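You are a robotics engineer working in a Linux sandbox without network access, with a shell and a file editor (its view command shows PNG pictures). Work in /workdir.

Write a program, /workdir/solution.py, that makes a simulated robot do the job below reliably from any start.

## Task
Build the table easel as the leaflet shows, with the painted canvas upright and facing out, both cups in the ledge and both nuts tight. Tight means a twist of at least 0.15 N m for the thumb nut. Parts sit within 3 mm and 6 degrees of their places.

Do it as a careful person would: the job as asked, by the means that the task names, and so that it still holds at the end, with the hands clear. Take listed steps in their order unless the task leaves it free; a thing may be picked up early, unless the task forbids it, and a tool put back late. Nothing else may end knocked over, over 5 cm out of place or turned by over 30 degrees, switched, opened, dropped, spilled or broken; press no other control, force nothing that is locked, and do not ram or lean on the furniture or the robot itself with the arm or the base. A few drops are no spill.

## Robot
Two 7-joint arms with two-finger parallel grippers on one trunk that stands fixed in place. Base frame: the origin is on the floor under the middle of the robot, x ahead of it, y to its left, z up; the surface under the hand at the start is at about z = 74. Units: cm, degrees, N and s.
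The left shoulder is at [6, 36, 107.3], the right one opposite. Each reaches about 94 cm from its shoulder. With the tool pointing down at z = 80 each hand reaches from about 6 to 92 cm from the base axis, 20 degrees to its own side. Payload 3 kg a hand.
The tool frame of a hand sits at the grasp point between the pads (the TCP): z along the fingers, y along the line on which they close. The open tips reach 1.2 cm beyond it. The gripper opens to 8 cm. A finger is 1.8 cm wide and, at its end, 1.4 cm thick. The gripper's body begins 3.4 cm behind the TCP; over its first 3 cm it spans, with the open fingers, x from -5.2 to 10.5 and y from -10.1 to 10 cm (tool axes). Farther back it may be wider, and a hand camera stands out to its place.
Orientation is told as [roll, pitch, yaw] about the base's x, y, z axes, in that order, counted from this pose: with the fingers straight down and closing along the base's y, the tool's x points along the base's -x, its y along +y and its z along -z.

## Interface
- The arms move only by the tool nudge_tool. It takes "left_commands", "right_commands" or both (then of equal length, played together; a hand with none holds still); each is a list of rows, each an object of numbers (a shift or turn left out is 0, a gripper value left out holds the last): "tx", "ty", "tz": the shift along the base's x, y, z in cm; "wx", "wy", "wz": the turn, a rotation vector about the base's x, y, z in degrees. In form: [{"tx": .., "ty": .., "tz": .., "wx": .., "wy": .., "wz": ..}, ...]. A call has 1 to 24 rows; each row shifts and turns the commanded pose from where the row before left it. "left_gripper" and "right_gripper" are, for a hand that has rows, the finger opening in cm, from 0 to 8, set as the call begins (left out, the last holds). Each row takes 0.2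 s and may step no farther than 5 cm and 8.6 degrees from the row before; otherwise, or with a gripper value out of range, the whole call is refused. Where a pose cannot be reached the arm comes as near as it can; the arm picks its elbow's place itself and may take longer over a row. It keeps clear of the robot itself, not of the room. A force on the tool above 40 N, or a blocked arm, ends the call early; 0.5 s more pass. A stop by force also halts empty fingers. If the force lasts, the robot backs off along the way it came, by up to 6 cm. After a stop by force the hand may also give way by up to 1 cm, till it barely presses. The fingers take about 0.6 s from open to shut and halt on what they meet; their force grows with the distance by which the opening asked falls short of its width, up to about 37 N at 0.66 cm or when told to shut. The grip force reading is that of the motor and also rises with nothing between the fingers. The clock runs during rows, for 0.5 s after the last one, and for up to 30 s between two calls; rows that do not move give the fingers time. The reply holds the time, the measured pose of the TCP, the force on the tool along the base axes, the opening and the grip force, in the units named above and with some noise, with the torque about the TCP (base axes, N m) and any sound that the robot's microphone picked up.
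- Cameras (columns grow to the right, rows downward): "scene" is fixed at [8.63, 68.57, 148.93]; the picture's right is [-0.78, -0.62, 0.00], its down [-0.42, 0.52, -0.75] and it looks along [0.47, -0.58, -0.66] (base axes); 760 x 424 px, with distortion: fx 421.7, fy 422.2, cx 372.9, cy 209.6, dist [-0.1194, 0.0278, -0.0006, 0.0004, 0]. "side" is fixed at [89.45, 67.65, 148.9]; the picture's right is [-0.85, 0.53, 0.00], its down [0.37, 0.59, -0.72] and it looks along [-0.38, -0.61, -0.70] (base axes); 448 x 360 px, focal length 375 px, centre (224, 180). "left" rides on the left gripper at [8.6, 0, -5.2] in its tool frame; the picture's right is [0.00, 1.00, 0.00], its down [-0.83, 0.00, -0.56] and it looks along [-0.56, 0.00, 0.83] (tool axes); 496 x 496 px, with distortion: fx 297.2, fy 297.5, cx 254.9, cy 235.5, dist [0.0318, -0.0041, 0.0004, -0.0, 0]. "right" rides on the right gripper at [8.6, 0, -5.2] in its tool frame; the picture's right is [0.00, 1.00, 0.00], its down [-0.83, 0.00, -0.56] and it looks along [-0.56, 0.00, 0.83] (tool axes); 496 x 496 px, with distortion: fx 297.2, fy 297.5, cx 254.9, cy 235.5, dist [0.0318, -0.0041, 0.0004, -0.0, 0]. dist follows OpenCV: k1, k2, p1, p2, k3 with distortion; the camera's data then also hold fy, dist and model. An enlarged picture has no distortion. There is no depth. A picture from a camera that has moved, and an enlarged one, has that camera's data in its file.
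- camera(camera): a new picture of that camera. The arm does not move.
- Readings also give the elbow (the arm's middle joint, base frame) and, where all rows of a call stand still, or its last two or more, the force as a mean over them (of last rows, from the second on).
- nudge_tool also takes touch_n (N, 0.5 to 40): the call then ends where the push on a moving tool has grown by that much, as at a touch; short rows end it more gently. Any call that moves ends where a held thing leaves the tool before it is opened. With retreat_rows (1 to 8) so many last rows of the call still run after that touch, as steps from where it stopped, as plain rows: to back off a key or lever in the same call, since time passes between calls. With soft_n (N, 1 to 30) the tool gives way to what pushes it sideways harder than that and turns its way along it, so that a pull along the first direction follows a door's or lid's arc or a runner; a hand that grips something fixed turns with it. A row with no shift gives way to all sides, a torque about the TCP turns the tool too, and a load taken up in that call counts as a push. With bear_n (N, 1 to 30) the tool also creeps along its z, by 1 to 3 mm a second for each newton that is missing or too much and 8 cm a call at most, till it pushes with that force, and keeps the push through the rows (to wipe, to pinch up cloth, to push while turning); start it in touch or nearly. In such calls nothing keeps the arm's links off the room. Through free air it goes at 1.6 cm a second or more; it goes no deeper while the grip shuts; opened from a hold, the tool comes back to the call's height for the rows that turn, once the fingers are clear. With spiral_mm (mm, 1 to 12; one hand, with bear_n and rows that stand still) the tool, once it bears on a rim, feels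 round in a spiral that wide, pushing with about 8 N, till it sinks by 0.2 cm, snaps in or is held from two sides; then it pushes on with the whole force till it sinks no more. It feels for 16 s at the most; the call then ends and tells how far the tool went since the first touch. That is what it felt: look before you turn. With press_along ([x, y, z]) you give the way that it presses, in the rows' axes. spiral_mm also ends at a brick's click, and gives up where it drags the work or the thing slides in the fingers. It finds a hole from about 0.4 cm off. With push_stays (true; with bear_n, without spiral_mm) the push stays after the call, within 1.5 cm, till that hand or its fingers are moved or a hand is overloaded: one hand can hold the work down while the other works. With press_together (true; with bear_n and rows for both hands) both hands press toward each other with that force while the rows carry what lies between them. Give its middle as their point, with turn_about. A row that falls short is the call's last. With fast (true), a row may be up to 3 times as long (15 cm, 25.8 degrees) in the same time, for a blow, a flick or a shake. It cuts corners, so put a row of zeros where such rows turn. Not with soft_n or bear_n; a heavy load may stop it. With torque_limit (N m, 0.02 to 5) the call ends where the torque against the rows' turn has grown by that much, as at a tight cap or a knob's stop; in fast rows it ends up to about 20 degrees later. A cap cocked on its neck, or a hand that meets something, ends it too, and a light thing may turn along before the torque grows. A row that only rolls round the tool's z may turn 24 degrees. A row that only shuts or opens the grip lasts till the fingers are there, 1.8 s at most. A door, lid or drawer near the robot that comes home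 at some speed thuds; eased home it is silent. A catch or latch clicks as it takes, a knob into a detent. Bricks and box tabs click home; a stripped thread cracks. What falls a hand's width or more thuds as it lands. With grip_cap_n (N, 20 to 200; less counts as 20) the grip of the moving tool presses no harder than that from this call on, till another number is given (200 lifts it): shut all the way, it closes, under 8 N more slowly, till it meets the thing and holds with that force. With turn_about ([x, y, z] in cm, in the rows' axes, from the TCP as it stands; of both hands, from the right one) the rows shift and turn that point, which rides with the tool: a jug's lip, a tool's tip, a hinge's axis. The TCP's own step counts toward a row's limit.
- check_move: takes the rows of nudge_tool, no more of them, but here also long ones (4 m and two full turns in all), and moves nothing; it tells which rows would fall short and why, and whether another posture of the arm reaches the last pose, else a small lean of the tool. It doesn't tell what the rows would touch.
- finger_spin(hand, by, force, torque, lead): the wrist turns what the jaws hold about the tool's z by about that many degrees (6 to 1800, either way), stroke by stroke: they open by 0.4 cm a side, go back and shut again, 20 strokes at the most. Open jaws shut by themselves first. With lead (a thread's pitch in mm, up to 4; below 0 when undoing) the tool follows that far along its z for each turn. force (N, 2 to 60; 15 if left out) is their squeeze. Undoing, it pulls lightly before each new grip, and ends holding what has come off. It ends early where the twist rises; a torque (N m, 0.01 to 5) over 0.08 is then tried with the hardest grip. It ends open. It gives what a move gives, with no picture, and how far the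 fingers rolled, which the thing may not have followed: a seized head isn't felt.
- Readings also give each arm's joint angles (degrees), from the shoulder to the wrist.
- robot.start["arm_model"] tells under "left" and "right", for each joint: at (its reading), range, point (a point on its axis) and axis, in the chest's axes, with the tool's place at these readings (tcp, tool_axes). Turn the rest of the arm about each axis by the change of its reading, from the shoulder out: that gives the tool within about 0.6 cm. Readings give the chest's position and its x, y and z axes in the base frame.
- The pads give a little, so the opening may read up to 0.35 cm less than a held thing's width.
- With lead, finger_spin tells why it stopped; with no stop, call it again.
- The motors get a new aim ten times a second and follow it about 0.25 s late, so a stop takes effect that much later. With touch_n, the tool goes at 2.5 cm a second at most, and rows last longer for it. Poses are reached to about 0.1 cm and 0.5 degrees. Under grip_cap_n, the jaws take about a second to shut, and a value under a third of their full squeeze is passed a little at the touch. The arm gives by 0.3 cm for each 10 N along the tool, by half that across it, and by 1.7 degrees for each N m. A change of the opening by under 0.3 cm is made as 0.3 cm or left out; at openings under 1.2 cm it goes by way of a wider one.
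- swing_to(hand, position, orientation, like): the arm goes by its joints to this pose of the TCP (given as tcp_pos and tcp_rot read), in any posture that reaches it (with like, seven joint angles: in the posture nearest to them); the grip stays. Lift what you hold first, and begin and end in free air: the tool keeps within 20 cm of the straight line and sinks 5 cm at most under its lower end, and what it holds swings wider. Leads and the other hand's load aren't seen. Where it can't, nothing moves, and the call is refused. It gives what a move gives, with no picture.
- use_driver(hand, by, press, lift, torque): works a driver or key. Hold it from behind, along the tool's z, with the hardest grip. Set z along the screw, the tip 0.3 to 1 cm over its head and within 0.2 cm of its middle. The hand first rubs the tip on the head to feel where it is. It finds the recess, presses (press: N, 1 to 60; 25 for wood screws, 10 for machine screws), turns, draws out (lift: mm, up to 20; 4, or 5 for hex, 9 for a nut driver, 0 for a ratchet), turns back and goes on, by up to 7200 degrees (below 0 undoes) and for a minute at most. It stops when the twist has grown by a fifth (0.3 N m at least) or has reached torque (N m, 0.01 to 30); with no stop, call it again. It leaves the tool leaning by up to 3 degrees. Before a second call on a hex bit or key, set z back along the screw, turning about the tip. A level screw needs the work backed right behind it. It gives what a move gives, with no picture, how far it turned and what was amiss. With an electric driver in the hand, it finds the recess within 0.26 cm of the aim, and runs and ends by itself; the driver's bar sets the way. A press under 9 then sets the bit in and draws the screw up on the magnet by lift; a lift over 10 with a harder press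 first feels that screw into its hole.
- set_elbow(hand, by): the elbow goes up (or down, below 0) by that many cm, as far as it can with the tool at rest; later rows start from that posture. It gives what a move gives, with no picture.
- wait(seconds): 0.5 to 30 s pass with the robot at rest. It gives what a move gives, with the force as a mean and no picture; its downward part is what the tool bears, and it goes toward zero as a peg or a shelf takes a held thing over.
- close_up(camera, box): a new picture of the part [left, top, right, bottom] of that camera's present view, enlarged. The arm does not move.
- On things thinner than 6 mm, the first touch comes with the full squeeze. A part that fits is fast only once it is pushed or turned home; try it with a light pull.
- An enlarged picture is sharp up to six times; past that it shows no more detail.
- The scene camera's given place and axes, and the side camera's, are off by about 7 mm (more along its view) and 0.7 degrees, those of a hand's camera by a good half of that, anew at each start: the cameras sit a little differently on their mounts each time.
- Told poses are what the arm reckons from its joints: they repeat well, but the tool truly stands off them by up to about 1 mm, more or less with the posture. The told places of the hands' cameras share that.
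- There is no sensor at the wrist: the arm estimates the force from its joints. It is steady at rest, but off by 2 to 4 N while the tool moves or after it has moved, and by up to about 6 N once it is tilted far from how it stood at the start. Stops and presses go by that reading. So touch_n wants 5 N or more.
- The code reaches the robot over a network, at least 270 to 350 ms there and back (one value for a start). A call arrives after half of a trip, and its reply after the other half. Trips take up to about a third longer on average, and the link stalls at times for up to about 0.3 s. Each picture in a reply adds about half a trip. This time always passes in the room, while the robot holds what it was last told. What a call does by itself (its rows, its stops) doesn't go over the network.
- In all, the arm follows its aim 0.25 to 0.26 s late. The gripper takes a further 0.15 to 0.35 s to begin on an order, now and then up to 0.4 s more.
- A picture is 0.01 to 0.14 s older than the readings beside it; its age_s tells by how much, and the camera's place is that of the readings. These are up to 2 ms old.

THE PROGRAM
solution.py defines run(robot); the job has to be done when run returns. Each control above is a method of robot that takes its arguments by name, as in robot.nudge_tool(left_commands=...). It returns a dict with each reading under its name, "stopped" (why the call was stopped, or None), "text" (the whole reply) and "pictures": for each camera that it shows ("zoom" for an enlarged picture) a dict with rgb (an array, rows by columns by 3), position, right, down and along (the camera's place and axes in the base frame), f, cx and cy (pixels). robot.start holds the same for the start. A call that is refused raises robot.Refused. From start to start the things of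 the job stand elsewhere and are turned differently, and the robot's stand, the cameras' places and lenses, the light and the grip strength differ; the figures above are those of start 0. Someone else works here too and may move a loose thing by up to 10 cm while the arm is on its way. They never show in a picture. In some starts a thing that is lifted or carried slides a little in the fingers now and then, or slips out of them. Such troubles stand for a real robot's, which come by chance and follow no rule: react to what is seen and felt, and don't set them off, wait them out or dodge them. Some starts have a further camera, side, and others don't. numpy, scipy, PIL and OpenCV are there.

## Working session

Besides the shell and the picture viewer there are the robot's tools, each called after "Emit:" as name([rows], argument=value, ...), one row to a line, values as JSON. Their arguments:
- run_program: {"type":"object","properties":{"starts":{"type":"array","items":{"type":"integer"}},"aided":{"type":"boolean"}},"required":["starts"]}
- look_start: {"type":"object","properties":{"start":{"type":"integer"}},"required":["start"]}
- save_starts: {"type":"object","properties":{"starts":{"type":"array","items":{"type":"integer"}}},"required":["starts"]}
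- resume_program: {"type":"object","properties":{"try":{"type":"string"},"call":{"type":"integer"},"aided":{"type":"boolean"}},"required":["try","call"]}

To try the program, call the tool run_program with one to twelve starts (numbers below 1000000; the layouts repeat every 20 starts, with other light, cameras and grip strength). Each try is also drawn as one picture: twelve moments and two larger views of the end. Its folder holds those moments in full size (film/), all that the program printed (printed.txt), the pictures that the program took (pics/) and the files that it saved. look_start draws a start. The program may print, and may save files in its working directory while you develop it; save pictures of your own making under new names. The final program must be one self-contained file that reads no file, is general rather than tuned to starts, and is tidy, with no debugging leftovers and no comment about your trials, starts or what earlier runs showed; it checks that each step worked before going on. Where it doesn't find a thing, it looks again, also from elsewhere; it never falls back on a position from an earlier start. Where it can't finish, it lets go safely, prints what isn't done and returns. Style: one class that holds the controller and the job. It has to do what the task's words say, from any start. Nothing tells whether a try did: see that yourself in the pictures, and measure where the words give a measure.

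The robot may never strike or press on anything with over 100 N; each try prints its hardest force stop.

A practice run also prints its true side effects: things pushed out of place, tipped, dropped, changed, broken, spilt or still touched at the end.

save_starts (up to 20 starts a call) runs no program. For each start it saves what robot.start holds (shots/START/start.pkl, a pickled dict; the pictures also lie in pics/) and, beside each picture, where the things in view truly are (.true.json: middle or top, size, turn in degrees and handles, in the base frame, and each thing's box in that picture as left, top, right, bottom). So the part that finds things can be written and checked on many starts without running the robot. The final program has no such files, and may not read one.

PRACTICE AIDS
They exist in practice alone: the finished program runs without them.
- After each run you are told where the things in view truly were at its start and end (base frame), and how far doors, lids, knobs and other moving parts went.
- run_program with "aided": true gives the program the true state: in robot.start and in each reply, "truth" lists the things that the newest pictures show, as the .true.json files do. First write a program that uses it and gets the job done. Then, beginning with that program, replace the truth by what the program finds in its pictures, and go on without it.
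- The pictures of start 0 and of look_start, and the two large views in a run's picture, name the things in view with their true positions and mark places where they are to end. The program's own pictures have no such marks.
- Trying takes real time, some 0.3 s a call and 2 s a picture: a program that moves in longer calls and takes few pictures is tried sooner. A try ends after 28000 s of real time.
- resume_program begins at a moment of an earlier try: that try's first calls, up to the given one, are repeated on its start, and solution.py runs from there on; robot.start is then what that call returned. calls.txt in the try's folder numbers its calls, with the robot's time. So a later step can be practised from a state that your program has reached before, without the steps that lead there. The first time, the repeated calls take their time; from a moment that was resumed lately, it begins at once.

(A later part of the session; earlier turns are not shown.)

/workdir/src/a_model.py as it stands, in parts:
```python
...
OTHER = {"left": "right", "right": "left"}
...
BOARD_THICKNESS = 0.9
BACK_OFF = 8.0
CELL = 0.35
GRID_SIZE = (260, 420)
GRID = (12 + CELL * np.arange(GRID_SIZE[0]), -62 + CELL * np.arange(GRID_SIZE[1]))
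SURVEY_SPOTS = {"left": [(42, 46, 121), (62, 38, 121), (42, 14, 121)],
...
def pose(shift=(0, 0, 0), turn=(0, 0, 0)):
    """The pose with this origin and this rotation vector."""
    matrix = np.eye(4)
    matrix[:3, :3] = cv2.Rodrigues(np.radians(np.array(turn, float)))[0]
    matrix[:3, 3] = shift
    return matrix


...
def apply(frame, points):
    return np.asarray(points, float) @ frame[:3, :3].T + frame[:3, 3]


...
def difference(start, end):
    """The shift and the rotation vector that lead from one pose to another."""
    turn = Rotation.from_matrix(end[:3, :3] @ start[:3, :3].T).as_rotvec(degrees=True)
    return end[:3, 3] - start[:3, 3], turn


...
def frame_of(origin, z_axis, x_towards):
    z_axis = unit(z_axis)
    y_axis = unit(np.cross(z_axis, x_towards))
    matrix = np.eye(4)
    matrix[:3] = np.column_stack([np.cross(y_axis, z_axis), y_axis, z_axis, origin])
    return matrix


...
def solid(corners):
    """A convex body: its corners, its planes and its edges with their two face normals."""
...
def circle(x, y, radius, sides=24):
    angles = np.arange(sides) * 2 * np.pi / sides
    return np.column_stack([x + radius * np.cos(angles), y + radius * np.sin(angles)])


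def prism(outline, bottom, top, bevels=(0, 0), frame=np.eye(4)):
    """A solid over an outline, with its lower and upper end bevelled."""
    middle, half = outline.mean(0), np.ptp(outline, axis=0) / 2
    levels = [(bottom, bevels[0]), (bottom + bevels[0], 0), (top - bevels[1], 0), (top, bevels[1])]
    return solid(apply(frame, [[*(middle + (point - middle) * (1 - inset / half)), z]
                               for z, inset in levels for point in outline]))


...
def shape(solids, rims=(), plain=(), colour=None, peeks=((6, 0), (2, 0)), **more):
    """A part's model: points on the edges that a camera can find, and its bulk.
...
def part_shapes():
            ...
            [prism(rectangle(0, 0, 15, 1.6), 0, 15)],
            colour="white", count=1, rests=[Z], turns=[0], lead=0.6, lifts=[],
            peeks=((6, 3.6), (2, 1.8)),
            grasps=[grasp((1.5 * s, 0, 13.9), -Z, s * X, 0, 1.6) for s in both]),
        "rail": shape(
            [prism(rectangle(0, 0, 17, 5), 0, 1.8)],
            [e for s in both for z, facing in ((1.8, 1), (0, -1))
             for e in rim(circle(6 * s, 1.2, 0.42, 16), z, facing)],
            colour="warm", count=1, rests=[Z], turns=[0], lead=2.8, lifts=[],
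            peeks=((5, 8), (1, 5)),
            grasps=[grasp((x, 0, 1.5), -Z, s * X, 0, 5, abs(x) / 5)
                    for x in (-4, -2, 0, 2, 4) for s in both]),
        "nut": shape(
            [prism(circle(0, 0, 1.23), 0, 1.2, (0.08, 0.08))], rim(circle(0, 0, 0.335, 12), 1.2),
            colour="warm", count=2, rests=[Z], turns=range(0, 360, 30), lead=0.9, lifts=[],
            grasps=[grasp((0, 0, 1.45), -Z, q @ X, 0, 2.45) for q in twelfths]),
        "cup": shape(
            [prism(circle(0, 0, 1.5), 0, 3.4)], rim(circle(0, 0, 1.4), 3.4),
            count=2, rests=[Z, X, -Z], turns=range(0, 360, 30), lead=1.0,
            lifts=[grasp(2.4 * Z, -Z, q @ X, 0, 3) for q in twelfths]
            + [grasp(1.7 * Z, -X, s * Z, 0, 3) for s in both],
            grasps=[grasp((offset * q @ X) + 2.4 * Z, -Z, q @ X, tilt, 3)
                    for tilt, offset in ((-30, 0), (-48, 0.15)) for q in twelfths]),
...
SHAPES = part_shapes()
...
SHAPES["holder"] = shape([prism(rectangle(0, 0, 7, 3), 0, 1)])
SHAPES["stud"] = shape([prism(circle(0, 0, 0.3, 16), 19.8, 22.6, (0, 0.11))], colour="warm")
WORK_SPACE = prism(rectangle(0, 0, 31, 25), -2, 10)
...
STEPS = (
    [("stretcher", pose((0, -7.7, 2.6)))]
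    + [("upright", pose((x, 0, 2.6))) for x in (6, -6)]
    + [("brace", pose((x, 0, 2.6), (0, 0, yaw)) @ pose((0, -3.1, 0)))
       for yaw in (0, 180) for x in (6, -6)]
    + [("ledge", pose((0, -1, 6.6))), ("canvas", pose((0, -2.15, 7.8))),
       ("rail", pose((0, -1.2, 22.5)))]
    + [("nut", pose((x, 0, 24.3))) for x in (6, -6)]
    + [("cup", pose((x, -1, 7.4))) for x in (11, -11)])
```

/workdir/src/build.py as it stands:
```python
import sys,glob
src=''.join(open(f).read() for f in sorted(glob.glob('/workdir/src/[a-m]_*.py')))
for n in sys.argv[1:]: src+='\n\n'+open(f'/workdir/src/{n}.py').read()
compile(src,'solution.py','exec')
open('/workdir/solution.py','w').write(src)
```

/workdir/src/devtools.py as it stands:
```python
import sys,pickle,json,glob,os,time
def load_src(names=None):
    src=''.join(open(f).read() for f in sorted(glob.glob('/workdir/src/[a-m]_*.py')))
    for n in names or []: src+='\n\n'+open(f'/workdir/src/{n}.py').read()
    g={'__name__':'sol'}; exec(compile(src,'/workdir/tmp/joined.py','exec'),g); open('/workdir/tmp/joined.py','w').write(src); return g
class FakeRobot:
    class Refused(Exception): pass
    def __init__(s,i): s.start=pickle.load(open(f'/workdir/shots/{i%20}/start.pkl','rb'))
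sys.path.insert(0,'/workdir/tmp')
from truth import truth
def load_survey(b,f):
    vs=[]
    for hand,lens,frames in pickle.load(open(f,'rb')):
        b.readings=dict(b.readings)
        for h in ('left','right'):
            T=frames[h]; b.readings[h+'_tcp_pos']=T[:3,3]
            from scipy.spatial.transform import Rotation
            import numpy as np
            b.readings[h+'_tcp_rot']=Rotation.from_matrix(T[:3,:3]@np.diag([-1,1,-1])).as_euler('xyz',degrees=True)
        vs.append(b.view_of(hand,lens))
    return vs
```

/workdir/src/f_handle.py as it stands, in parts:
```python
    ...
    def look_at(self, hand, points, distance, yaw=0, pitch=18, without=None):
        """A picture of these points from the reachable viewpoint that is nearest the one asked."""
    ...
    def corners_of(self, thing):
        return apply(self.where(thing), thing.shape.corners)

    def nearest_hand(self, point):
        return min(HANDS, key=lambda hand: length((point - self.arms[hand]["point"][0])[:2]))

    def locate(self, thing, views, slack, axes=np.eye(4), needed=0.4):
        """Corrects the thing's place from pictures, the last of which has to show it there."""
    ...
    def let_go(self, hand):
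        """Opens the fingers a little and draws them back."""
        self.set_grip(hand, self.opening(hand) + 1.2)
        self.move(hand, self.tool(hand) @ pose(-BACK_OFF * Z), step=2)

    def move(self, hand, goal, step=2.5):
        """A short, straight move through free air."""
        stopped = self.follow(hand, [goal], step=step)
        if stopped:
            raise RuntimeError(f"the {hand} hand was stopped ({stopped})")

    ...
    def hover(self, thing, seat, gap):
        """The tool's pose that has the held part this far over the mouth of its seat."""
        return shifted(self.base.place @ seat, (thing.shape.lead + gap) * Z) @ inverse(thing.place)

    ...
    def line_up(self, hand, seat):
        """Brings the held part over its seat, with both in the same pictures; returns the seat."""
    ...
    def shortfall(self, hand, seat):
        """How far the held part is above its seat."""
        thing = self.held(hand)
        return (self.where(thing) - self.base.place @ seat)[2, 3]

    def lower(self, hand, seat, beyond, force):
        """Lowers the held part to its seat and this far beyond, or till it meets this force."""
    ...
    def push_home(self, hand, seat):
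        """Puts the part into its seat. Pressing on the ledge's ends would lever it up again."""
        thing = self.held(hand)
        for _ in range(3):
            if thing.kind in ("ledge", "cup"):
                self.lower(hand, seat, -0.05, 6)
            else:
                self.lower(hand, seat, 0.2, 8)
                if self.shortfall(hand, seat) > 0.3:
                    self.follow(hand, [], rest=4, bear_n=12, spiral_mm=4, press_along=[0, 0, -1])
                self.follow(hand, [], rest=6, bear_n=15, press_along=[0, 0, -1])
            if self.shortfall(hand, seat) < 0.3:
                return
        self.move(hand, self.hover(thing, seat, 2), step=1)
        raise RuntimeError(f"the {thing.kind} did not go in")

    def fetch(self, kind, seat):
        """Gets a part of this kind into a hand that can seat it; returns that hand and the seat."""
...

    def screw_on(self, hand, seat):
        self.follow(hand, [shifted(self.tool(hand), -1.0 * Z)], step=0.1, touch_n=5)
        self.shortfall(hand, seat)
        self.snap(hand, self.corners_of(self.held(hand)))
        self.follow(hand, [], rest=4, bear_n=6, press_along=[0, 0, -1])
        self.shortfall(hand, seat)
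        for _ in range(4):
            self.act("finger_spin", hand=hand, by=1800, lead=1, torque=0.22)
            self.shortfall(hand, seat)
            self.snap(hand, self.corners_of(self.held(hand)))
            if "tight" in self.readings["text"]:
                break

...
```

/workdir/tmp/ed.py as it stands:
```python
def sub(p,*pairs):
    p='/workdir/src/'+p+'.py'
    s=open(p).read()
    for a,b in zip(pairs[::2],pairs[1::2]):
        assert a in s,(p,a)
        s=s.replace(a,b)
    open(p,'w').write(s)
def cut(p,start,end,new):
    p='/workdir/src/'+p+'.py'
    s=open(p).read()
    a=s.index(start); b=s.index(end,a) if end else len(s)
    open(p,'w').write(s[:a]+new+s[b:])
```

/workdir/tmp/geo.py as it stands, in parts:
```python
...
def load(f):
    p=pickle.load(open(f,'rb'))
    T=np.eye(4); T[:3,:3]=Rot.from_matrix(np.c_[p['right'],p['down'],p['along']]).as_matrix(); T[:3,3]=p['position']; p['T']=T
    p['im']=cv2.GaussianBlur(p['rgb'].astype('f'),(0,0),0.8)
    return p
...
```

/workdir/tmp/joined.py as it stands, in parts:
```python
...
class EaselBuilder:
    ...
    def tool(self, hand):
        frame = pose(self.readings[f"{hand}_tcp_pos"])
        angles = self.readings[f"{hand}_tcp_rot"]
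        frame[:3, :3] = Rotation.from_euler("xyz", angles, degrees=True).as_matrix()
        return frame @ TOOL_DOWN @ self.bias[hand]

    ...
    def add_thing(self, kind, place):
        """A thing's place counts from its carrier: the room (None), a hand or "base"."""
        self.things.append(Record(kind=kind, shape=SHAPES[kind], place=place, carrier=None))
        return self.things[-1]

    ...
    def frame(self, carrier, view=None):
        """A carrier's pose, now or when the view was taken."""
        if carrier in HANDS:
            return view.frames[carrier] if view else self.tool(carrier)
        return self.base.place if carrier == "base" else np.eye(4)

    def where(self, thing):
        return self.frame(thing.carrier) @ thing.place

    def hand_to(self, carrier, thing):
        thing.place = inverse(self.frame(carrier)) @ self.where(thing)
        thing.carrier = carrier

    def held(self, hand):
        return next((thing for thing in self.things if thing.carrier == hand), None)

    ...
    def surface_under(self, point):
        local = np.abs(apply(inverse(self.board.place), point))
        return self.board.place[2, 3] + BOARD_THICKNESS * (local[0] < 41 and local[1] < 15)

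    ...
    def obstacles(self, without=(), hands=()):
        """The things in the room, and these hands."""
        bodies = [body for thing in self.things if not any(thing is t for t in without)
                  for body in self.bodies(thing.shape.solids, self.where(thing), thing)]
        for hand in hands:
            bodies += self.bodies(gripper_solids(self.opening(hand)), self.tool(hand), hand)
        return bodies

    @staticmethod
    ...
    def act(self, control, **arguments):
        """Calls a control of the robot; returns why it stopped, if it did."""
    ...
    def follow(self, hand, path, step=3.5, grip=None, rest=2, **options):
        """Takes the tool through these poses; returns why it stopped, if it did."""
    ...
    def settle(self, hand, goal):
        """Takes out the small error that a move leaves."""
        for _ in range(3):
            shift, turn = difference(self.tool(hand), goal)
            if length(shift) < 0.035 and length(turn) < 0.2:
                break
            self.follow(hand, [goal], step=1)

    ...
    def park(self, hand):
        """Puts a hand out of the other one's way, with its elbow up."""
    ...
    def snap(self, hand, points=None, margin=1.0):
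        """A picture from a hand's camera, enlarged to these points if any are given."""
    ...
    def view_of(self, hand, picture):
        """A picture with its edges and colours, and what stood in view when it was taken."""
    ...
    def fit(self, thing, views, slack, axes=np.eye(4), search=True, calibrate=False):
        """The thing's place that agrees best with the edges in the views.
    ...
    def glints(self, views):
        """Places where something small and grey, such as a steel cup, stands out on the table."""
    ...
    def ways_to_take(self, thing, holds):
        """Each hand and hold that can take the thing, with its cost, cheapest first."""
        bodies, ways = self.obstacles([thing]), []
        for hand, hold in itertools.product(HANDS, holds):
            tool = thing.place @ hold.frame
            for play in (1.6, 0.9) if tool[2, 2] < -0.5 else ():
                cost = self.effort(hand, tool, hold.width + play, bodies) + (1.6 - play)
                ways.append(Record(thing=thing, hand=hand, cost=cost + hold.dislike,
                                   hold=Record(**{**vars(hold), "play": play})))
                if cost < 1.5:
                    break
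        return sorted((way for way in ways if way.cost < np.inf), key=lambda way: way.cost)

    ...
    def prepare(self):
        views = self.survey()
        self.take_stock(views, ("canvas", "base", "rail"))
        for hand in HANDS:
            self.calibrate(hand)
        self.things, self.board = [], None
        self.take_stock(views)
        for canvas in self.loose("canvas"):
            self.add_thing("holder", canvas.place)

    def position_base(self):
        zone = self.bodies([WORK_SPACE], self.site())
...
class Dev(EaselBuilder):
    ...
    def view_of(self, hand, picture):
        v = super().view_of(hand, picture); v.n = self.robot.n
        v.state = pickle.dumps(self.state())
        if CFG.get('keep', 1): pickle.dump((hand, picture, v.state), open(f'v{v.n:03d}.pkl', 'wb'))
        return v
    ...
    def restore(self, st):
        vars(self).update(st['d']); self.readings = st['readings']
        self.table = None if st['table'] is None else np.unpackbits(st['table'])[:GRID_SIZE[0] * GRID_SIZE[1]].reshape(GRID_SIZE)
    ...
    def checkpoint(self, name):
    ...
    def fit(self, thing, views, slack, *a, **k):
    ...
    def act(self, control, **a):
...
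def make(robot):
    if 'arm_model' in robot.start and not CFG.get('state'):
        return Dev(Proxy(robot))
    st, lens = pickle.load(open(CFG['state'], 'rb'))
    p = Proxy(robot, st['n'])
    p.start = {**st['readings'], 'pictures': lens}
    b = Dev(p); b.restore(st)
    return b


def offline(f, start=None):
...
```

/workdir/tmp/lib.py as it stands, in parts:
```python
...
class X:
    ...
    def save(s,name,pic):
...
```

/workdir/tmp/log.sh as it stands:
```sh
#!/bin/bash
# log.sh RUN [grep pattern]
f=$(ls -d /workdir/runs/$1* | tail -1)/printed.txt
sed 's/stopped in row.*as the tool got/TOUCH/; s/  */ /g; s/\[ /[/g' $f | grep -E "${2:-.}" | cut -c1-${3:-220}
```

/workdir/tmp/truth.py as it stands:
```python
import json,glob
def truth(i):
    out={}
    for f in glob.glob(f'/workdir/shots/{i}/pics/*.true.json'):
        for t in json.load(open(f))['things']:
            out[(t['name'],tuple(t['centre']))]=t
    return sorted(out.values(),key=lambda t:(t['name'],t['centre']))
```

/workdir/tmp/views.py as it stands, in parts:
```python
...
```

Emit:
resume_program(try="runs/019_start10", call=493)

```text
start 10: the program ran to its end; ended at 1432 s after 155 calls; force stops 0; side effects: none; picture: runs/024_start10/film.png
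truly, at the start (base frame, cm): easel base middle [60.1, 12.1, 76.2], turned -90.0 degrees; front stretcher middle [55.6, 34.0, 75.8], turned -90.0 degrees; upright middle [45.9, 37.5, 75.8], turned -155.0 degrees; corner brace middle [47.4, -2.0, 75.6], turned -110.0 degrees; corner brace middle [47.4, -9.7, 75.6], turned -110.0 degrees; upright middle [50.9, 37.5, 75.8], turned -155.0 degrees; corner brace middle [47.5, -17.4, 75.6], turned -110.0 degrees; corner brace middle [47.5, -25.1, 75.6], turned -110.0 degrees; canvas ledge middle [73.7, 39.2, 75.7], turned 65.0 degrees; painted canvas middle [69.7, -9.9, 82.4], turned -90.0 degrees; clamp rail middle [61.5, -9.4, 75.8], turned -90.0 degrees; dipper cup middle [75.9, 5.8, 75.7], turned 18.0 degrees; dipper cup middle [39.0, 8.6, 75.5], turned 93.0 degrees; thumb nut middle [47.6, 5.9, 75.5], turned -43.0 degrees; thumb nut middle [55.4, 0.4, 75.5], turned -7.0 degrees; long grey parts board middle [58.1, 12.1, 75.0], turned -90.0 degrees
truly, at the end (base frame, cm): easel base middle [53.6, 14.9, 76.2], turned -89.0 degrees; front stretcher middle [46.0, 14.9, 77.8], turned 91.0 degrees; upright middle [53.6, 20.9, 88.0], turned -179.0 degrees; corner brace middle [56.7, 21.0, 79.0], turned -89.0 degrees; corner brace middle [56.9, 8.9, 79.0], turned -89.0 degrees; upright middle [53.7, 8.9, 88.0], turned -91.0 degrees; corner brace middle [50.4, 20.9, 79.0], turned 90.0 degrees; corner brace middle [50.5, 8.8, 79.0], turned 90.0 degrees; canvas ledge middle [52.6, 14.9, 82.4], turned -89.0 degrees; painted canvas middle [51.4, 14.8, 90.2], turned 91.0 degrees; clamp rail middle [52.4, 14.8, 98.0], turned -89.0 degrees; dipper cup middle [75.9, 5.8, 75.7], turned 18.0 degrees; dipper cup middle [39.0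, 8.6, 75.5], turned 93.0 degrees; thumb nut middle [53.7, 8.9, 99.5], turned -152.0 degrees; thumb nut middle [54.2, -6.1, 75.5], turned -8.0 degrees; long grey parts board middle [58.1, 12.1, 75.0], turned -90.0 degrees
d [ 0.01 -0.    0.03] [ 0.  0. -0.] sd [0.04 0.04 0.05]
[629]   fit stud@base v629 sup [0.42 0.46 0.46 0.5 ] n=48 d [-0.09  0.04  0.  ] [0. 0. 0.] sd [0.03 0.04 0.05]
[632]   fit nut@left v632 sup [0.86] n=83 d [ 0.01  0.   -0.01] [-0.1  0.1  0. ] sd [0.01 0.   0.01]
[632]   fit nut@left v632 sup [0.86] n=83 d [ 0.01  0.   -0.01] [-0.1  0.1  0. ] sd [0.01 0.   0.01]
[632]   fit base@None v631 sup [0.75 0.   0.76 0.   0.71] n=68 d [-0.   -0.    0.02] [ 0. -0. -0.] sd [0.03 0.02 0.04]
[632]   fit stud@base v631 sup [0.42 0.46 0.46 0.5  0.5 ] n=50 d [-0.09  0.04 -0.  ] [0. 0. 0.] sd [0.03 0.04 0.05]
[635]   nudge_tool left {'touch_n': 5} -> None F [-1.0, -2.5, -1.9] at [ 53.63   8.91 101.14] op 2.35
[635]   shortfall 0.34
[637]   nudge_tool left {'bear_n': 6, 'press_along': [0, 0, -1]} -> None F [-1.2, -1.9, 5.5] at [ 53.69   8.83 101.05] op 2.35
[637]   shortfall 0.25
[638]   finger_spin left {'hand': 'left', 'by': 1800, 'lead': 1, 'torque': 0.22} -> None F [0.5, -1.1, -1.2] at [ 53.82   8.98 100.79] op 3.75
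[638]    text: ['fingers rolled: 1130.0', 'strokes: 7']
[638]   shortfall -0.01
[640]   finger_spin left {'hand': 'left', 'by': 1800, 'lead': 1, 'torque': 0.22} -> None F [-1.3, -1.5, -1.5] at [ 53.39   9.07 100.75] op 3.75
[640]    text: ['fingers rolled: 900.0', 'strokes: 6']
[640]   shortfall -0.05
[642]   finger_spin left {'hand': 'left', 'by': 1800, 'lead': 1, 'torque': 0.22} -> the twist at the wrist rose to the torque asked for F [-1.1, -0.5, -0.6] at [ 53.27   8.87 100.68] op 3.67
[642]    text: ['fingers rolled: 150.0', 'strokes: 3', 'stopped: the twist at the wrist rose to the torque asked for']
[642]   shortfall -0.13
[644]   finger_spin left {'hand': 'left', 'by': 1800, 'lead': 1, 'torque': 0.22} -> the twist at the wrist rose to the torque asked for F [0.0, -1.8, -1.2] at [ 53.17   9.03 100.7 ] op 3.7
[644]    text: ['fingers rolled: 30.0', 'strokes: 2', 'stopped: the twist at the wrist rose to the torque asked for']
[644]   shortfall -0.10
[648]   fit base@None v648 sup [0.82] n=60 d [ 0.1   0.06 -0.16] [ 0. -0. -0.] sd [0.01 0.01 0.04]
[648]   fit stud@base v648 sup [0] n=0 d [0. 0. 0.] [0. 0. 0.] sd 
Trouble: the stud is not where it was expected.
Traceback (most recent call last):
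  File "solution.py", line 1598, in run
    b.persist(b.mount_part, kind, seat); b.checkpoint(str(i + 1))
    ~~~~~~~~~^^^^^^^^^^^^^^^^^^^^^^^^^^
  File "solution.py", line 1481, in persist
    raise RuntimeError("too many tries")
RuntimeError: too many tries
```

```bash
cd /workdir && tmp/log.sh 024 'upright|shortf|nudge|Troub|==|take|rail@base|spin|text|stud' 200 | sed -n 5,70p | cut -c1-190; ls runs/024_start10/v6[2-4]*
```

```text
[538] fit upright@base v538 sup [0.92 0.89 0. ] n=37 d [0.06 -0.13 -0.04] [0.3 -0. 0.3] sd [0.07 0.06 0.05]
[538] fit upright@base v538 sup [0.5 0. 0.79] n=67 d [-0.05 -0.08 -0.02] [0.3 -0.3 0.3] sd [0.04 0.06 0.04]
[543] fit upright@base v543 sup [0.92 0.89 0. 0. 0. 0. ] n=37 d [0.08 -0.11 -0.04] [0.2 -0. 0.3] sd [0.07 0.06 0.05]
[543] fit upright@base v543 sup [0.46 0. 0.81 0.61 0. 0.83] n=147 d [-0.05 -0.07 -0.04] [0.2 -0.3 0.3] sd [0.03 0.04 0.03]
[546] fit upright@base v545 sup [0.92 0.89 0. 0. 0. 0. 0. ] n=37 d [0.07 -0.1 -0.03] [0.2 -0. 0.4] sd [0.07 0.06 0.05]
[546] fit upright@base v545 sup [0.44 0. 0.81 0.61 0. 0.81 0.72] n=184 d [-0.04 -0.06 -0.03] [0.2 -0.4 0.3] sd [0.02 0.03 0.03]
[549] shortfall 3.21
[549] shortfall 3.21
[550] nudge_tool right {'touch_n': 8} -> TOUCH F [0.6, -1.6, -1.2] at [52.43 10.62 101.52] op 4.98
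[551] shortfall 2.59
[552] nudge_tool right {'bear_n': 12, 'spiral_mm': 4, 'press_along': [0, 0, -1]} -> None F [-0.5, -2.3, 8.5] at [52.51 10.78 98.72] op 4.98
[552] text: ["right joints allow a turn about the tool's z of: [170.0, -190.0]", 'the right tool went since the first touch: [0.04, 0.11, 0.0]']
[553] nudge_tool right {'bear_n': 15, 'press_along': [0, 0, -1]} -> None F [-1.2, -3.9, 14.8] at [52.53 10.82 98.72] op 4.98
[553] shortfall -0.24
[556] fit upright@base v556 sup [0] n=0 d [0. 0. 0.] [0. 0. 0.] sd 
[556] fit upright@base v556 sup [0.63] n=11 d [-0.01 -0.03 -0. ] [0.1 0. -0.4] sd [0.07 0.02 0.06]
[556] fit rail@base v556 sup [0.92] n=73 d [-0.14 -0.05 -0.31] [2.7 -0.3 0.2] sd [0.01 0.01 0.02]
== 10 at call 556 cpu 10
[558] take nut left at [54.1 -12.1 76.3] z [-0. 0. -1.] x [-0.5 0.87 0. ]
[566] nudge_tool left {'touch_n': 8} -> None F [0.2, -2.3, -0.9] at [54.12 -11.95 76.43] op 4.09
[574] fit stud@base v574 sup [0.26 0.43] n=16 d [-0.07 0.09 -0.01] [0. 0. 0.] sd [0.04 0. 0.05]
Trouble: the stud is not where it was expected.
[580] nudge_tool left {'touch_n': 5} -> TOUCH F [-1.2, -1.2, -1.1] at [46.06 -8.09 76.48] op 2.41
[609] take nut left at [46. -8.1 76.3] z [-0. 0. -1.] x [-0.87 -0.5 0. ]
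[617] nudge_tool left {'touch_n': 8} -> None F [-0.5, -1.8, -0.3] at [46.02 -8.13 76.47] op 4.0
[625] fit stud@base v625 sup [0.5 0.44] n=17 d [-0.08 0.09 0.01] [0. 0. 0.] sd [0.02 0.03 0.06]
[629] fit stud@base v629 sup [0.42 0.46 0.46 0.5 ] n=48 d [-0.09 0.04 0. ] [0. 0. 0.] sd [0.03 0.04 0.05]
[632] fit stud@base v631 sup [0.42 0.46 0.46 0.5 0.5 ] n=50 d [-0.09 0.04 -0. ] [0. 0. 0.] sd [0.03 0.04 0.05]
[635] nudge_tool left {'touch_n': 5} -> None F [-1.0, -2.5, -1.9] at [53.63 8.91 101.14] op 2.35
[635] shortfall 0.34
[637] nudge_tool left {'bear_n': 6, 'press_along': [0, 0, -1]} -> None F [-1.2, -1.9, 5.5] at [53.69 8.83 101.05] op 2.35
[637] shortfall 0.25
[638] finger_spin left {'hand': 'left', 'by': 1800, 'lead': 1, 'torque': 0.22} -> None F [0.5, -1.1, -1.2] at [53.82 8.98 100.79] op 3.75
[638] text: ['fingers rolled: 1130.0', 'strokes: 7']
[638] shortfall -0.01
[640] finger_spin left {'hand': 'left', 'by': 1800, 'lead': 1, 'torque': 0.22} -> None F [-1.3, -1.5, -1.5] at [53.39 9.07 100.75] op 3.75
[640] text: ['fingers rolled: 900.0', 'strokes: 6']
[640] shortfall -0.05
[642] finger_spin left {'hand': 'left', 'by': 1800, 'lead': 1, 'torque': 0.22} -> the twist at the wrist rose to the torque asked for F [-1.1, -0.5, -0.6] at [53.27 8.87 100.68] op 3.67
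[642] text: ['fingers rolled: 150.0', 'strokes: 3', 'stopped: the twist at the wrist rose to the torque asked for']
[642] shortfall -0.13
[644] finger_spin left {'hand': 'left', 'by': 1800, 'lead': 1, 'torque': 0.22} -> the twist at the wrist rose to the torque asked for F [0.0, -1.8, -1.2] at [53.17 9.03 100.7 ] op 3.7
[644] text: ['fingers rolled: 30.0', 'strokes: 2', 'stopped: the twist at the wrist rose to the torque asked for']
[644] shortfall -0.10
[648] fit stud@base v648 sup [0] n=0 d [0. 0. 0.] [0. 0. 0.] sd 
Trouble: the stud is not where it was expected.
runs/024_start10/v620.pkl
runs/024_start10/v623.pkl
runs/024_start10/v624.pkl
runs/024_start10/v625.pkl
runs/024_start10/v627.pkl
runs/024_start10/v628.pkl
runs/024_start10/v629.pkl
runs/024_start10/v631.pkl
runs/024_start10/v632.pkl
runs/024_start10/v636.pkl
runs/024_start10/v639.pkl
runs/024_start10/v641.pkl
runs/024_start10/v643.pkl
runs/024_start10/v645.pkl
runs/024_start10/v648.pkl
```

```bash
cd /workdir && python3 tmp/views.py 024 4 556 574 625 629 636 639 641 648
```

```text
(no output)
```

View /workdir/tmp/a.png

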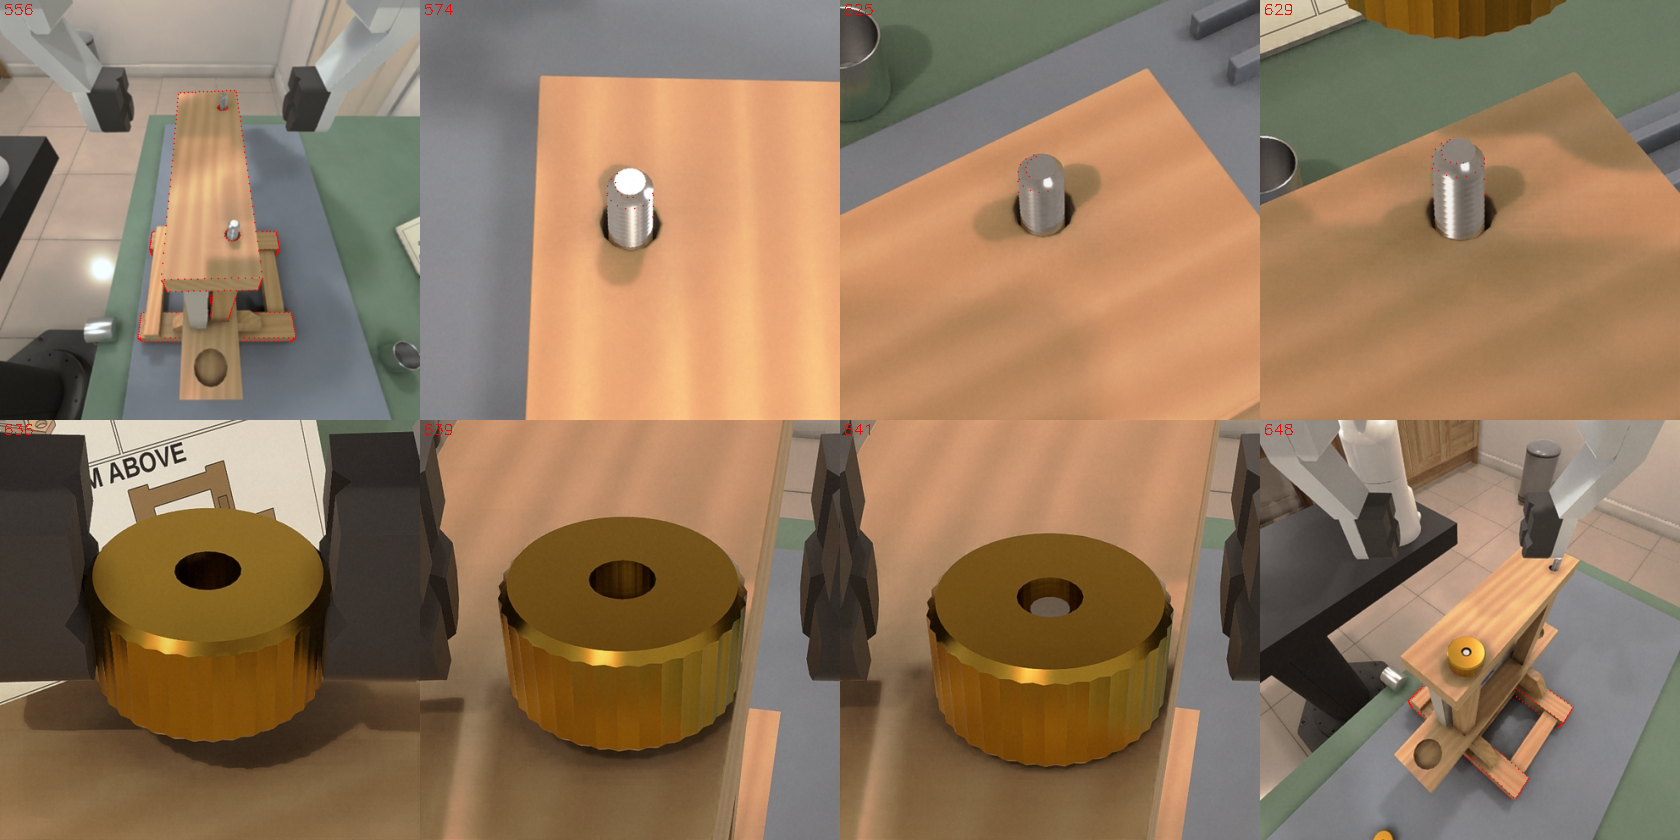

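```bash
cd /workdir && ls runs/024_start10/film runs/024_start10/pics | head -30; python3 -c "
from PIL import Image
im=Image.open('runs/024_start10/film.png'); print(im.size)
w,h=im.size; im.crop((0,int(h*.55),w,h)).save('tmp/a.png')"
```

```text
runs/024_start10/film:
00_997s.png
01_1052s.png
02_1052s.png
03_1109s.png
04_1172s.png
05_1172s.png
06_1234s.png
07_1234s.png
08_1322s.png
09_1412s.png
10_1412s.png
11_1432s.png

runs/024_start10/pics:
550_zoom.json
550_zoom.png
554_zoom.json
554_zoom.png
562_zoom.json
562_zoom.png
565_zoom.json
565_zoom.png
568_zoom.json
568_zoom.png
573_zoom.json
573_zoom.png
576_zoom.json
576_zoom.png
579_zoom.json
(1280, 1000)
```

View /workdir/tmp/a.png

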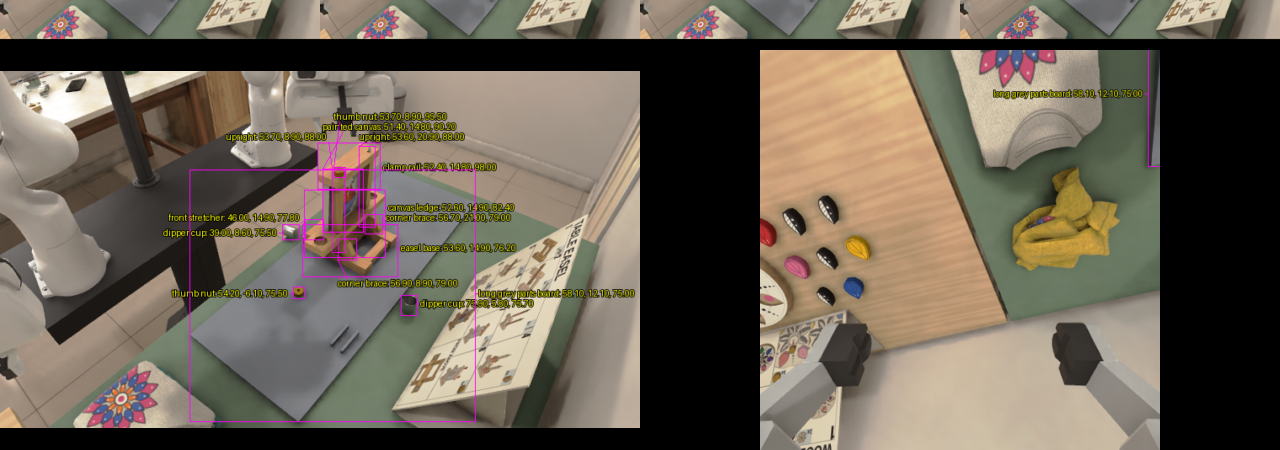

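```bash
cd /workdir && cat > tmp/t16.py <<'E'
import sys; sys.path.insert(0,'src')
from devtools import *
globals().update(load_src(['x_dev']))
for ns in ((572,574),(623,625,627,629)):
  vs=[]
  for n in ns:
    f=f'runs/024_start10/v{n}.pkl'; b=offline(f); hand,pic,_=pickle.load(open(f,'rb')); vs.append(b.view_of(hand,pic))
  b.verbose=0
  [t for t in b.things if t.kind=='rail'][0].place=pose((0,-1.2,22.2))
  for r0,r1,h in ((.3,.19,.11),(.3,.2,.15),(.3,.2,.2),(.29,.2,.15),(.28,.18,.15)):
    sh=shape([solid([[*p,z] for z,w in ((21.4,r0),(22.6-h,r0),(22.6,r1)) for p in circle(0,0,w,16)])],colour='warm'); sh.sharp[:]=False
    g=Record(kind='tip',shape=sh,place=pose((6,0,2.6)),carrier='base')
    r=b.fit(g,vs,[.12,.12,.06,.01,.01,.01]); print(r0,r1,h,np.array(r.supports),r.found.round(),r.place[:3,3],r.doubt[:3])
  rail=[t for t in b.things if t.kind=='rail'][0]
  r=b.fit(rail,vs,[.15,.15,.1,2,1,1]); print('rail',np.array(r.supports),apply(r.place,(6,1.2,1.8)),difference(np.eye(4),r.place)[1])
E
ls runs/024_start10/v57*; python3 tmp/t16.py
```

```text
runs/024_start10/v572.pkl
runs/024_start10/v573.pkl
runs/024_start10/v574.pkl
runs/024_start10/v578.pkl
0.3 0.19 0.11 [0.36 1.  ] 15.0 [ 5.85 -0.04  2.58] [0.04 0.   0.05]
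0.3 0.2 0.15 [0.18 1.  ] 13.0 [ 5.87 -0.04  2.58] [0.04 0.   0.05]
0.3 0.2 0.2 [0.18 1.  ] 13.0 [ 5.9  -0.04  2.59] [0.04 0.   0.05]
0.29 0.2 0.15 [0.33 0.83] 14.0 [ 5.79 -0.04  2.6 ] [0.04 0.   0.05]
0.28 0.18 0.15 [0.45 0.55] 11.0 [ 5.87 -0.06  2.58] [0.04 0.   0.06]
rail [0.92 0.96] [ 5.9  -0.04 24.06] [2.79 0.06 0.46]
0.3 0.19 0.11 [1.   1.   0.58 0.88] 29.0 [5.93 0.07 2.59] [0.03 0.04 0.05]
0.3 0.2 0.15 [1.   1.   0.62 1.  ] 31.0 [5.93 0.08 2.61] [0.03 0.04 0.05]
0.3 0.2 0.2 [1.  1.  0.7 0.9] 36.0 [5.95 0.1  2.6 ] [0.03 0.04 0.05]
0.29 0.2 0.15 [1.   1.   0.72 1.  ] 35.0 [5.94 0.09 2.6 ] [0.03 0.04 0.05]
0.28 0.18 0.15 [1.   1.   0.72 1.  ] 33.0 [5.94 0.1  2.61] [0.03 0.04 0.05]
rail [0.97 0.96 0.98 0.96] [ 5.97  0.12 24.08] [ 2.99 -0.01  0.36]
```

```bash
cd /workdir && tmp/log.sh 015 '@base' 150 | head; PYTHONPATH=tmp python3 - <<'E'
from ed import *
sub('a_model','pose((0, -1.2, 22.5))','pose((0, -1.2, 22.2))','pose((x, 0, 24.3))','pose((x, 0, 24.0))','lead=2.8','lead=3.0','turns=range(0, 360, 30), lead=0.9','turns=range(0, 360, 30), lead=1.2',
'''shape([prism(circle(0, 0, 0.3, 16), 19.8, 22.6, (0, 0.11))], colour="warm")''','''shape([prism(circle(0, 0, 0.3, 16), 21.4, 22.6, (0, 0.12))], colour="warm")
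SHAPES["stud"].sharp[:] = False''',
'''BACK_OFF = 8.0
''','''BACK_OFF = 8.0
DOWNWARD = [0, 0, -1]
NUT_TORQUE = 0.25
''')
sub('f_handle','press_along=[0, 0, -1]','press_along=DOWNWARD')
sub('e_plan','''            tool = thing.place @ hold.frame
''','''            tool = self.where(thing) @ hold.frame
''')
cut('f_handle','    def screw_on',None,'''    def start_nut(self, hand, seat):
        """Slips the nut over the stud's tip, down to where the thread takes it."""
        self.lower(hand, seat, -0.65, 6)
        if self.shortfall(hand, seat) > 0.9:
            self.follow(hand, [], rest=4, bear_n=8, spiral_mm=3, press_along=DOWNWARD)
        self.follow(hand, [], rest=4, bear_n=6, press_along=DOWNWARD)
        return self.shortfall(hand, seat) < 0.9

    def screw_down(self, hand, nut):
        """Turns the nut in the hand's jaws till the twist has reached the torque twice running."""
        stops = 0
        for _ in range(8):
            stopped = self.act("finger_spin", hand=hand, by=900, lead=1, torque=NUT_TORQUE)
            stops = stops + 1 if "torque" in (stopped or "") else 0
            self.locate(nut, [self.snap(hand, self.corners_of(nut))], [0.15, 0.15, 0.2, 0.5, 0.5, 0.01])
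            if stops == 2:
                return
            point = apply(self.where(nut), nut.shape.grasps[0].frame[:3, 3])
            self.settle(hand, frame_of(point, -Z, self.tool(hand)[:3, 0]))
        raise RuntimeError("the nut does not come tight")

    def mount_part(self, kind, seat):
        hand, seat = self.fetch(kind, seat)
        thing = self.held(hand)
        for _ in range(3):
            found = self.line_up(hand, seat)
            if (self.start_nut if kind == "nut" else self.push_home)(hand, found):
                break
            self.move(hand, self.hover(thing, found, 2), step=1)
        else:
            raise RuntimeError(f"the {thing.kind} did not go in")
        self.hand_to("base", thing)
        if kind == "nut":
            self.screw_down(hand, thing)
        thing.place = seat
        self.let_go(hand)
        view = self.snap(hand)
        self.fit(self.base, [view], [0.2, 0.2, 0.1, 0.1, 0.1, 1])
        self.fit(thing, [view], [0.15, 0.15, 0.15, 1, 1, 1])
''')
sub('f_handle','''                return
        self.move(hand, self.hover(thing, seat, 2), step=1)
        raise RuntimeError(f"the {thing.kind} did not go in")
''','''                return True
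        return False
''')
sub('x_dev','''        return b
def offline''' if 0 else '''    b = Dev(p); b.restore(st)
''','''    b = Dev(p); b.restore(st)
    for t in b.things:
        if t.carrier == 'base' and t.kind in ('rail', 'canvas'): t.place = dict(STEPS)[t.kind]
''')
E
echo '{"verbose":2,"first":10,"last":12,"tries":1,"state":"/workdir/runs/024_start10/state_10.pkl"}' > tmp/dev.json; python3 src/build.py x_dev x_run1
```

```text
(no output)
```

Emit:
resume_program(try="runs/024_start10", call=556)

```text
start 10: the program ran to its end; ended at 1850 s after 120 calls; force stops 0; side effects: none; picture: runs/025_start10/film.png
truly, at the start (base frame, cm): easel base middle [60.1, 12.1, 76.2], turned -90.0 degrees; front stretcher middle [55.6, 34.0, 75.8], turned -90.0 degrees; upright middle [45.9, 37.5, 75.8], turned -155.0 degrees; corner brace middle [47.4, -2.0, 75.6], turned -110.0 degrees; corner brace middle [47.4, -9.7, 75.6], turned -110.0 degrees; upright middle [50.9, 37.5, 75.8], turned -155.0 degrees; corner brace middle [47.5, -17.4, 75.6], turned -110.0 degrees; corner brace middle [47.5, -25.1, 75.6], turned -110.0 degrees; canvas ledge middle [73.7, 39.2, 75.7], turned 65.0 degrees; painted canvas middle [69.7, -9.9, 82.4], turned -90.0 degrees; clamp rail middle [61.5, -9.4, 75.8], turned -90.0 degrees; dipper cup middle [75.9, 5.8, 75.7], turned 18.0 degrees; dipper cup middle [39.0, 8.6, 75.5], turned 93.0 degrees; thumb nut middle [47.6, 5.9, 75.5], turned -43.0 degrees; thumb nut middle [55.4, 0.4, 75.5], turned -7.0 degrees; long grey parts board middle [58.1, 12.1, 75.0], turned -90.0 degrees
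truly, at the end (base frame, cm): easel base middle [53.6, 14.9, 76.2], turned -90.0 degrees; front stretcher middle [46.0, 14.9, 77.8], turned 90.0 degrees; upright middle [53.6, 20.9, 88.0], turned 176.0 degrees; corner brace middle [56.8, 20.9, 79.0], turned -90.0 degrees; corner brace middle [56.8, 8.9, 79.0], turned -90.0 degrees; upright middle [53.6, 8.9, 88.0], turned -94.0 degrees; corner brace middle [50.5, 20.9, 79.0], turned 89.0 degrees; corner brace middle [50.5, 8.9, 79.0], turned 90.0 degrees; canvas ledge middle [52.6, 14.9, 82.4], turned -90.0 degrees; painted canvas middle [51.5, 14.8, 90.2], turned 90.0 degrees; clamp rail middle [52.4, 15.0, 98.0], turned -90.0 degrees; dipper cup middle [75.9, 5.8, 75.7], turned 18.0 degrees; dipper cup middle [39.0, 8.6, 75.5], turned 93.0 degrees; thumb nut middle [53.6, 8.9, 99.5], turned -67.0 degrees; thumb nut middle [53.6, 20.9, 99.5], turned -154.0 degrees; long grey parts board middle [58.1, 12.1, 75.0], turned -90.0 degrees
ad': 1, 'torque': 0.25} -> None F [0.4, -1.2, -1.0] at [ 53.66  20.8  100.48] op 3.75
[652]    text: ['fingers rolled: 881.0', 'strokes: 7']
[653]   fit nut@base v653 sup [0.17] n=23 d [ 0.04  0.02 -0.01] [-0.1  0.1 -0. ] sd [0.02 0.02 0.02]
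[653]   fit nut@base v653 sup [0.81] n=107 d [-0.03  0.28  0.  ] [-0.6 -0.   0. ] sd [0.01 0.01 0.01]
[657]   finger_spin right {'hand': 'right', 'by': 900, 'lead': 1, 'torque': 0.25} -> the twist at the wrist rose to the torque asked for F [0.5, -1.5, -0.1] at [ 53.75  20.68 100.53] op 3.78
[657]    text: ['fingers rolled: 21.0', 'strokes: 2', 'stopped: the twist at the wrist rose to the torque asked for']
[658]   fit nut@base v658 sup [0.84] n=113 d [ 0.03 -0.07 -0.01] [ 0.2 -0.   0. ] sd [0.01 0.   0.01]
[658]   fit nut@base v658 sup [0.84] n=113 d [ 0.02 -0.07 -0.01] [0.2 0.  0. ] sd [0.01 0.   0.01]
[662]   finger_spin right {'hand': 'right', 'by': 900, 'lead': 1, 'torque': 0.25} -> None F [-0.2, -2.7, 0.6] at [ 53.55  21.01 100.56] op 3.75
[662]    text: ['fingers rolled: 570.0', 'strokes: 7']
[663]   fit nut@base v663 sup [0.86] n=115 d [0.04 0.03 0.03] [0.  0.2 0. ] sd [0.01 0.   0.01]
[663]   fit nut@base v663 sup [0.85] n=113 d [0.05 0.02 0.02] [-0.   0.1  0. ] sd [0.01 0.   0.01]
[667]   finger_spin right {'hand': 'right', 'by': 900, 'lead': 1, 'torque': 0.25} -> the twist at the wrist rose to the torque asked for F [-0.1, -0.4, 0.5] at [ 53.65  20.86 100.59] op 3.84
[667]    text: ['fingers rolled: 381.0', 'strokes: 5', 'stopped: the twist at the wrist rose to the torque asked for']
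[668]   fit nut@base v668 sup [0.43] n=57 d [-0.02 -0.05  0.03] [-1.4  0.9  0. ] sd [0.01 0.01 0.01]
[668]   fit nut@base v668 sup [0.81] n=109 d [-0.13 -0.04 -0.02] [ 0.1 -0.3 -0. ] sd [0.01 0.01 0.01]
[672]   finger_spin right {'hand': 'right', 'by': 900, 'lead': 1, 'torque': 0.25} -> the twist at the wrist rose to the torque asked for F [-0.9, -1.5, -0.7] at [ 53.55  20.85 100.42] op 3.75
[672]    text: ['fingers rolled: 1.0', 'strokes: 2', 'stopped: the twist at the wrist rose to the torque asked for']
[673]   fit nut@base v673 sup [0.81] n=109 d [ 0.01 -0.04 -0.  ] [ 0.1 -0.   0. ] sd [0.01 0.01 0.01]
[673]   fit nut@base v673 sup [0.81] n=109 d [ 0.01 -0.04 -0.  ] [ 0.1 -0.   0. ] sd [0.01 0.01 0.01]
[676]   fit base@None v676 sup [0.84] n=18 d [ 0.09 -0.04  0.01] [ 0.   0.  -0.7] sd [0.05 0.05 0.09]
[676]   fit nut@base v676 sup [0.86] n=118 d [0.02 0.13 0.04] [-0.4 -0.8 -0.1] sd [0.02 0.01 0.04]
== 12 at call 676 cpu 15
```

```bash
cd /workdir; tmp/log.sh 025 'spin|text|shortf|stud|Troub|take' 260 | sed "s/{'hand.*0.25}//; s/the twist at the wrist rose to the torque asked for/TIGHT/g" | cut -c1-150
```

```text
[558] take nut left at [54.1 -12.1 76.3] z [-0. 0. -1.] x [-0.5 0.87 0. ]
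[574] fit stud@base v574 sup [0.73 1. ] n=19 d [-0.16 -0.04 -0.02] [0. 0. 0.] sd [0.03 0.02 0.05]
[578] fit stud@base v578 sup [0.67 1. 0.83 1. ] n=21 d [-0.09 0.06 -0.02] [0. 0. 0.] sd [0.04 0.03 0.05]
[581] fit stud@base v580 sup [0.67 1. 0.83 1. 0.5 ] n=23 d [-0.06 0.07 -0.01] [0. 0. 0.] sd [0.04 0.03 0.05]
[584] shortfall 1.58
[584] shortfall 1.58
[586] shortfall 0.74
[586] shortfall 0.74
[587] shortfall 0.74
[588] finger_spin left  -> None F [-1.1, -1.4, -1.1] at [53.62 9.04 100.87] op 3.84
[588] text: ['fingers rolled: 900.0', 'strokes: 6']
[591] finger_spin left  -> None F [-0.3, -0.8, -1.8] at [53.53 8.94 100.76] op 3.84
[591] text: ['fingers rolled: 890.0', 'strokes: 6']
[596] finger_spin left  -> TIGHT F [-0.6, -0.7, -1.3] at [53.98 8.78 100.53] op 3.86
[596] text: ['fingers rolled: 436.0', 'strokes: 5', 'stopped: TIGHT']
[601] finger_spin left  -> TIGHT F [-0.5, -0.5, -1.1] at [53.61 8.93 100.45] op 3.7
[601] text: ['fingers rolled: 2.0', 'strokes: 2', 'stopped: TIGHT']
[607] take nut right at [54. -6.1 76.3] z [-0. 0. -1.] x [0.01 -1. -0. ]
[623] fit stud@base v623 sup [1. 1.] n=24 d [-0.11 -0.13 -0.02] [0. 0. 0.] sd [0.02 0.03 0.05]
[627] fit stud@base v627 sup [0.85 1. 1. 1. ] n=49 d [-0.08 -0.14 0.02] [0. 0. 0.] sd [0.03 0.04 0.05]
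[630] fit stud@base v629 sup [0.93 1. 1. 1. 1. ] n=53 d [-0.02 -0.13 0.04] [0. 0. 0.] sd [0.03 0.04 0.05]
[633] shortfall 1.58
[633] shortfall 1.58
[635] shortfall 0.73
[635] shortfall 0.73
[636] shortfall 0.73
[637] finger_spin right  -> None F [-0.2, -1.5, 0.0] at [53.24 20.92 101.16] op 3.81
[637] text: ['fingers rolled: 900.0', 'strokes: 6']
[642] finger_spin right  -> None F [1.3, -1.1, -0.9] at [53.17 20.96 100.67] op 3.81
[642] text: ['fingers rolled: 900.0', 'strokes: 6']
[647] finger_spin right  -> TIGHT F [-0.5, -1.5, -0.7] at [53.51 20.78 100.58] op 3.84
[647] text: ['fingers rolled: 384.0', 'strokes: 6', 'stopped: TIGHT']
[652] finger_spin right  -> None F [0.4, -1.2, -1.0] at [53.66 20.8 100.48] op 3.75
[652] text: ['fingers rolled: 881.0', 'strokes: 7']
[657] finger_spin right  -> TIGHT F [0.5, -1.5, -0.1] at [53.75 20.68 100.53] op 3.78
[657] text: ['fingers rolled: 21.0', 'strokes: 2', 'stopped: TIGHT']
[662] finger_spin right  -> None F [-0.2, -2.7, 0.6] at [53.55 21.01 100.56] op 3.75
[662] text: ['fingers rolled: 570.0', 'strokes: 7']
[667] finger_spin right  -> TIGHT F [-0.1, -0.4, 0.5] at [53.65 20.86 100.59] op 3.84
[667] text: ['fingers rolled: 381.0', 'strokes: 5', 'stopped: TIGHT']
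[672] finger_spin right  -> TIGHT F [-0.9, -1.5, -0.7] at [53.55 20.85 100.42] op 3.75
[672] text: ['fingers rolled: 1.0', 'strokes: 2', 'stopped: TIGHT']
```

```bash
cd /workdir && PYTHONPATH=tmp python3 - <<'E'
from ed import *
sub('f_handle','''till the twist has reached the torque twice running."""''','''till the twist has twice reached the torque."""''',
'''            stopped = self.act("finger_spin", hand=hand, by=900, lead=1, torque=NUT_TORQUE)
            stops = stops + 1 if "torque" in (stopped or "") else 0
''','''            stopped = self.act("finger_spin", hand=hand, by=900, lead=1, force=20, torque=NUT_TORQUE)
            stops += "torque" in (stopped or "")
''','for _ in range(8):\n            stopped = self.act("finger','for _ in range(10):\n            stopped = self.act("finger')
sub('a_model','NUT_TORQUE = 0.25','NUT_TORQUE = 0.23')
sub('g_job','''            self.add_thing("holder", canvas.place)
''','''            self.add_thing("holder", canvas.place)
        return views
''')
E
cat > src/x_cups.py <<'E'
def run(robot):
    b = make(robot); b.verbose = 0
    try:
        views = b.prepare()
    except RuntimeError:
        print(traceback.format_exc()[-400:]); return
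    b.checkpoint('-1')
    out = []
    for spot, score in b.glints(views)[:4]:
        spot = spot + (b.surface_under(spot) + 1.6) * Z
        hand = b.nearest_hand(spot); b.park(OTHER[hand])
        around = spot + 2.2 * np.array(list(itertools.product((-1, 1), repeat=3)))
        ns = []
        for yaw, pitch in ((0, 18), (-45, -15), (45, -15)):
            try: ns.append(b.look_at(hand, around, 22, yaw, pitch).n)
            except RuntimeError as e: print(e)
        out.append((spot, score, ns)); print(spot[:2].round(), '%.3f' % score, end='; ')
    pickle.dump(out, open('cups.pkl', 'wb'))
E
echo '{"verbose":0}' > tmp/dev.json; python3 src/build.py x_dev x_cups
```

```text
(no output)
```

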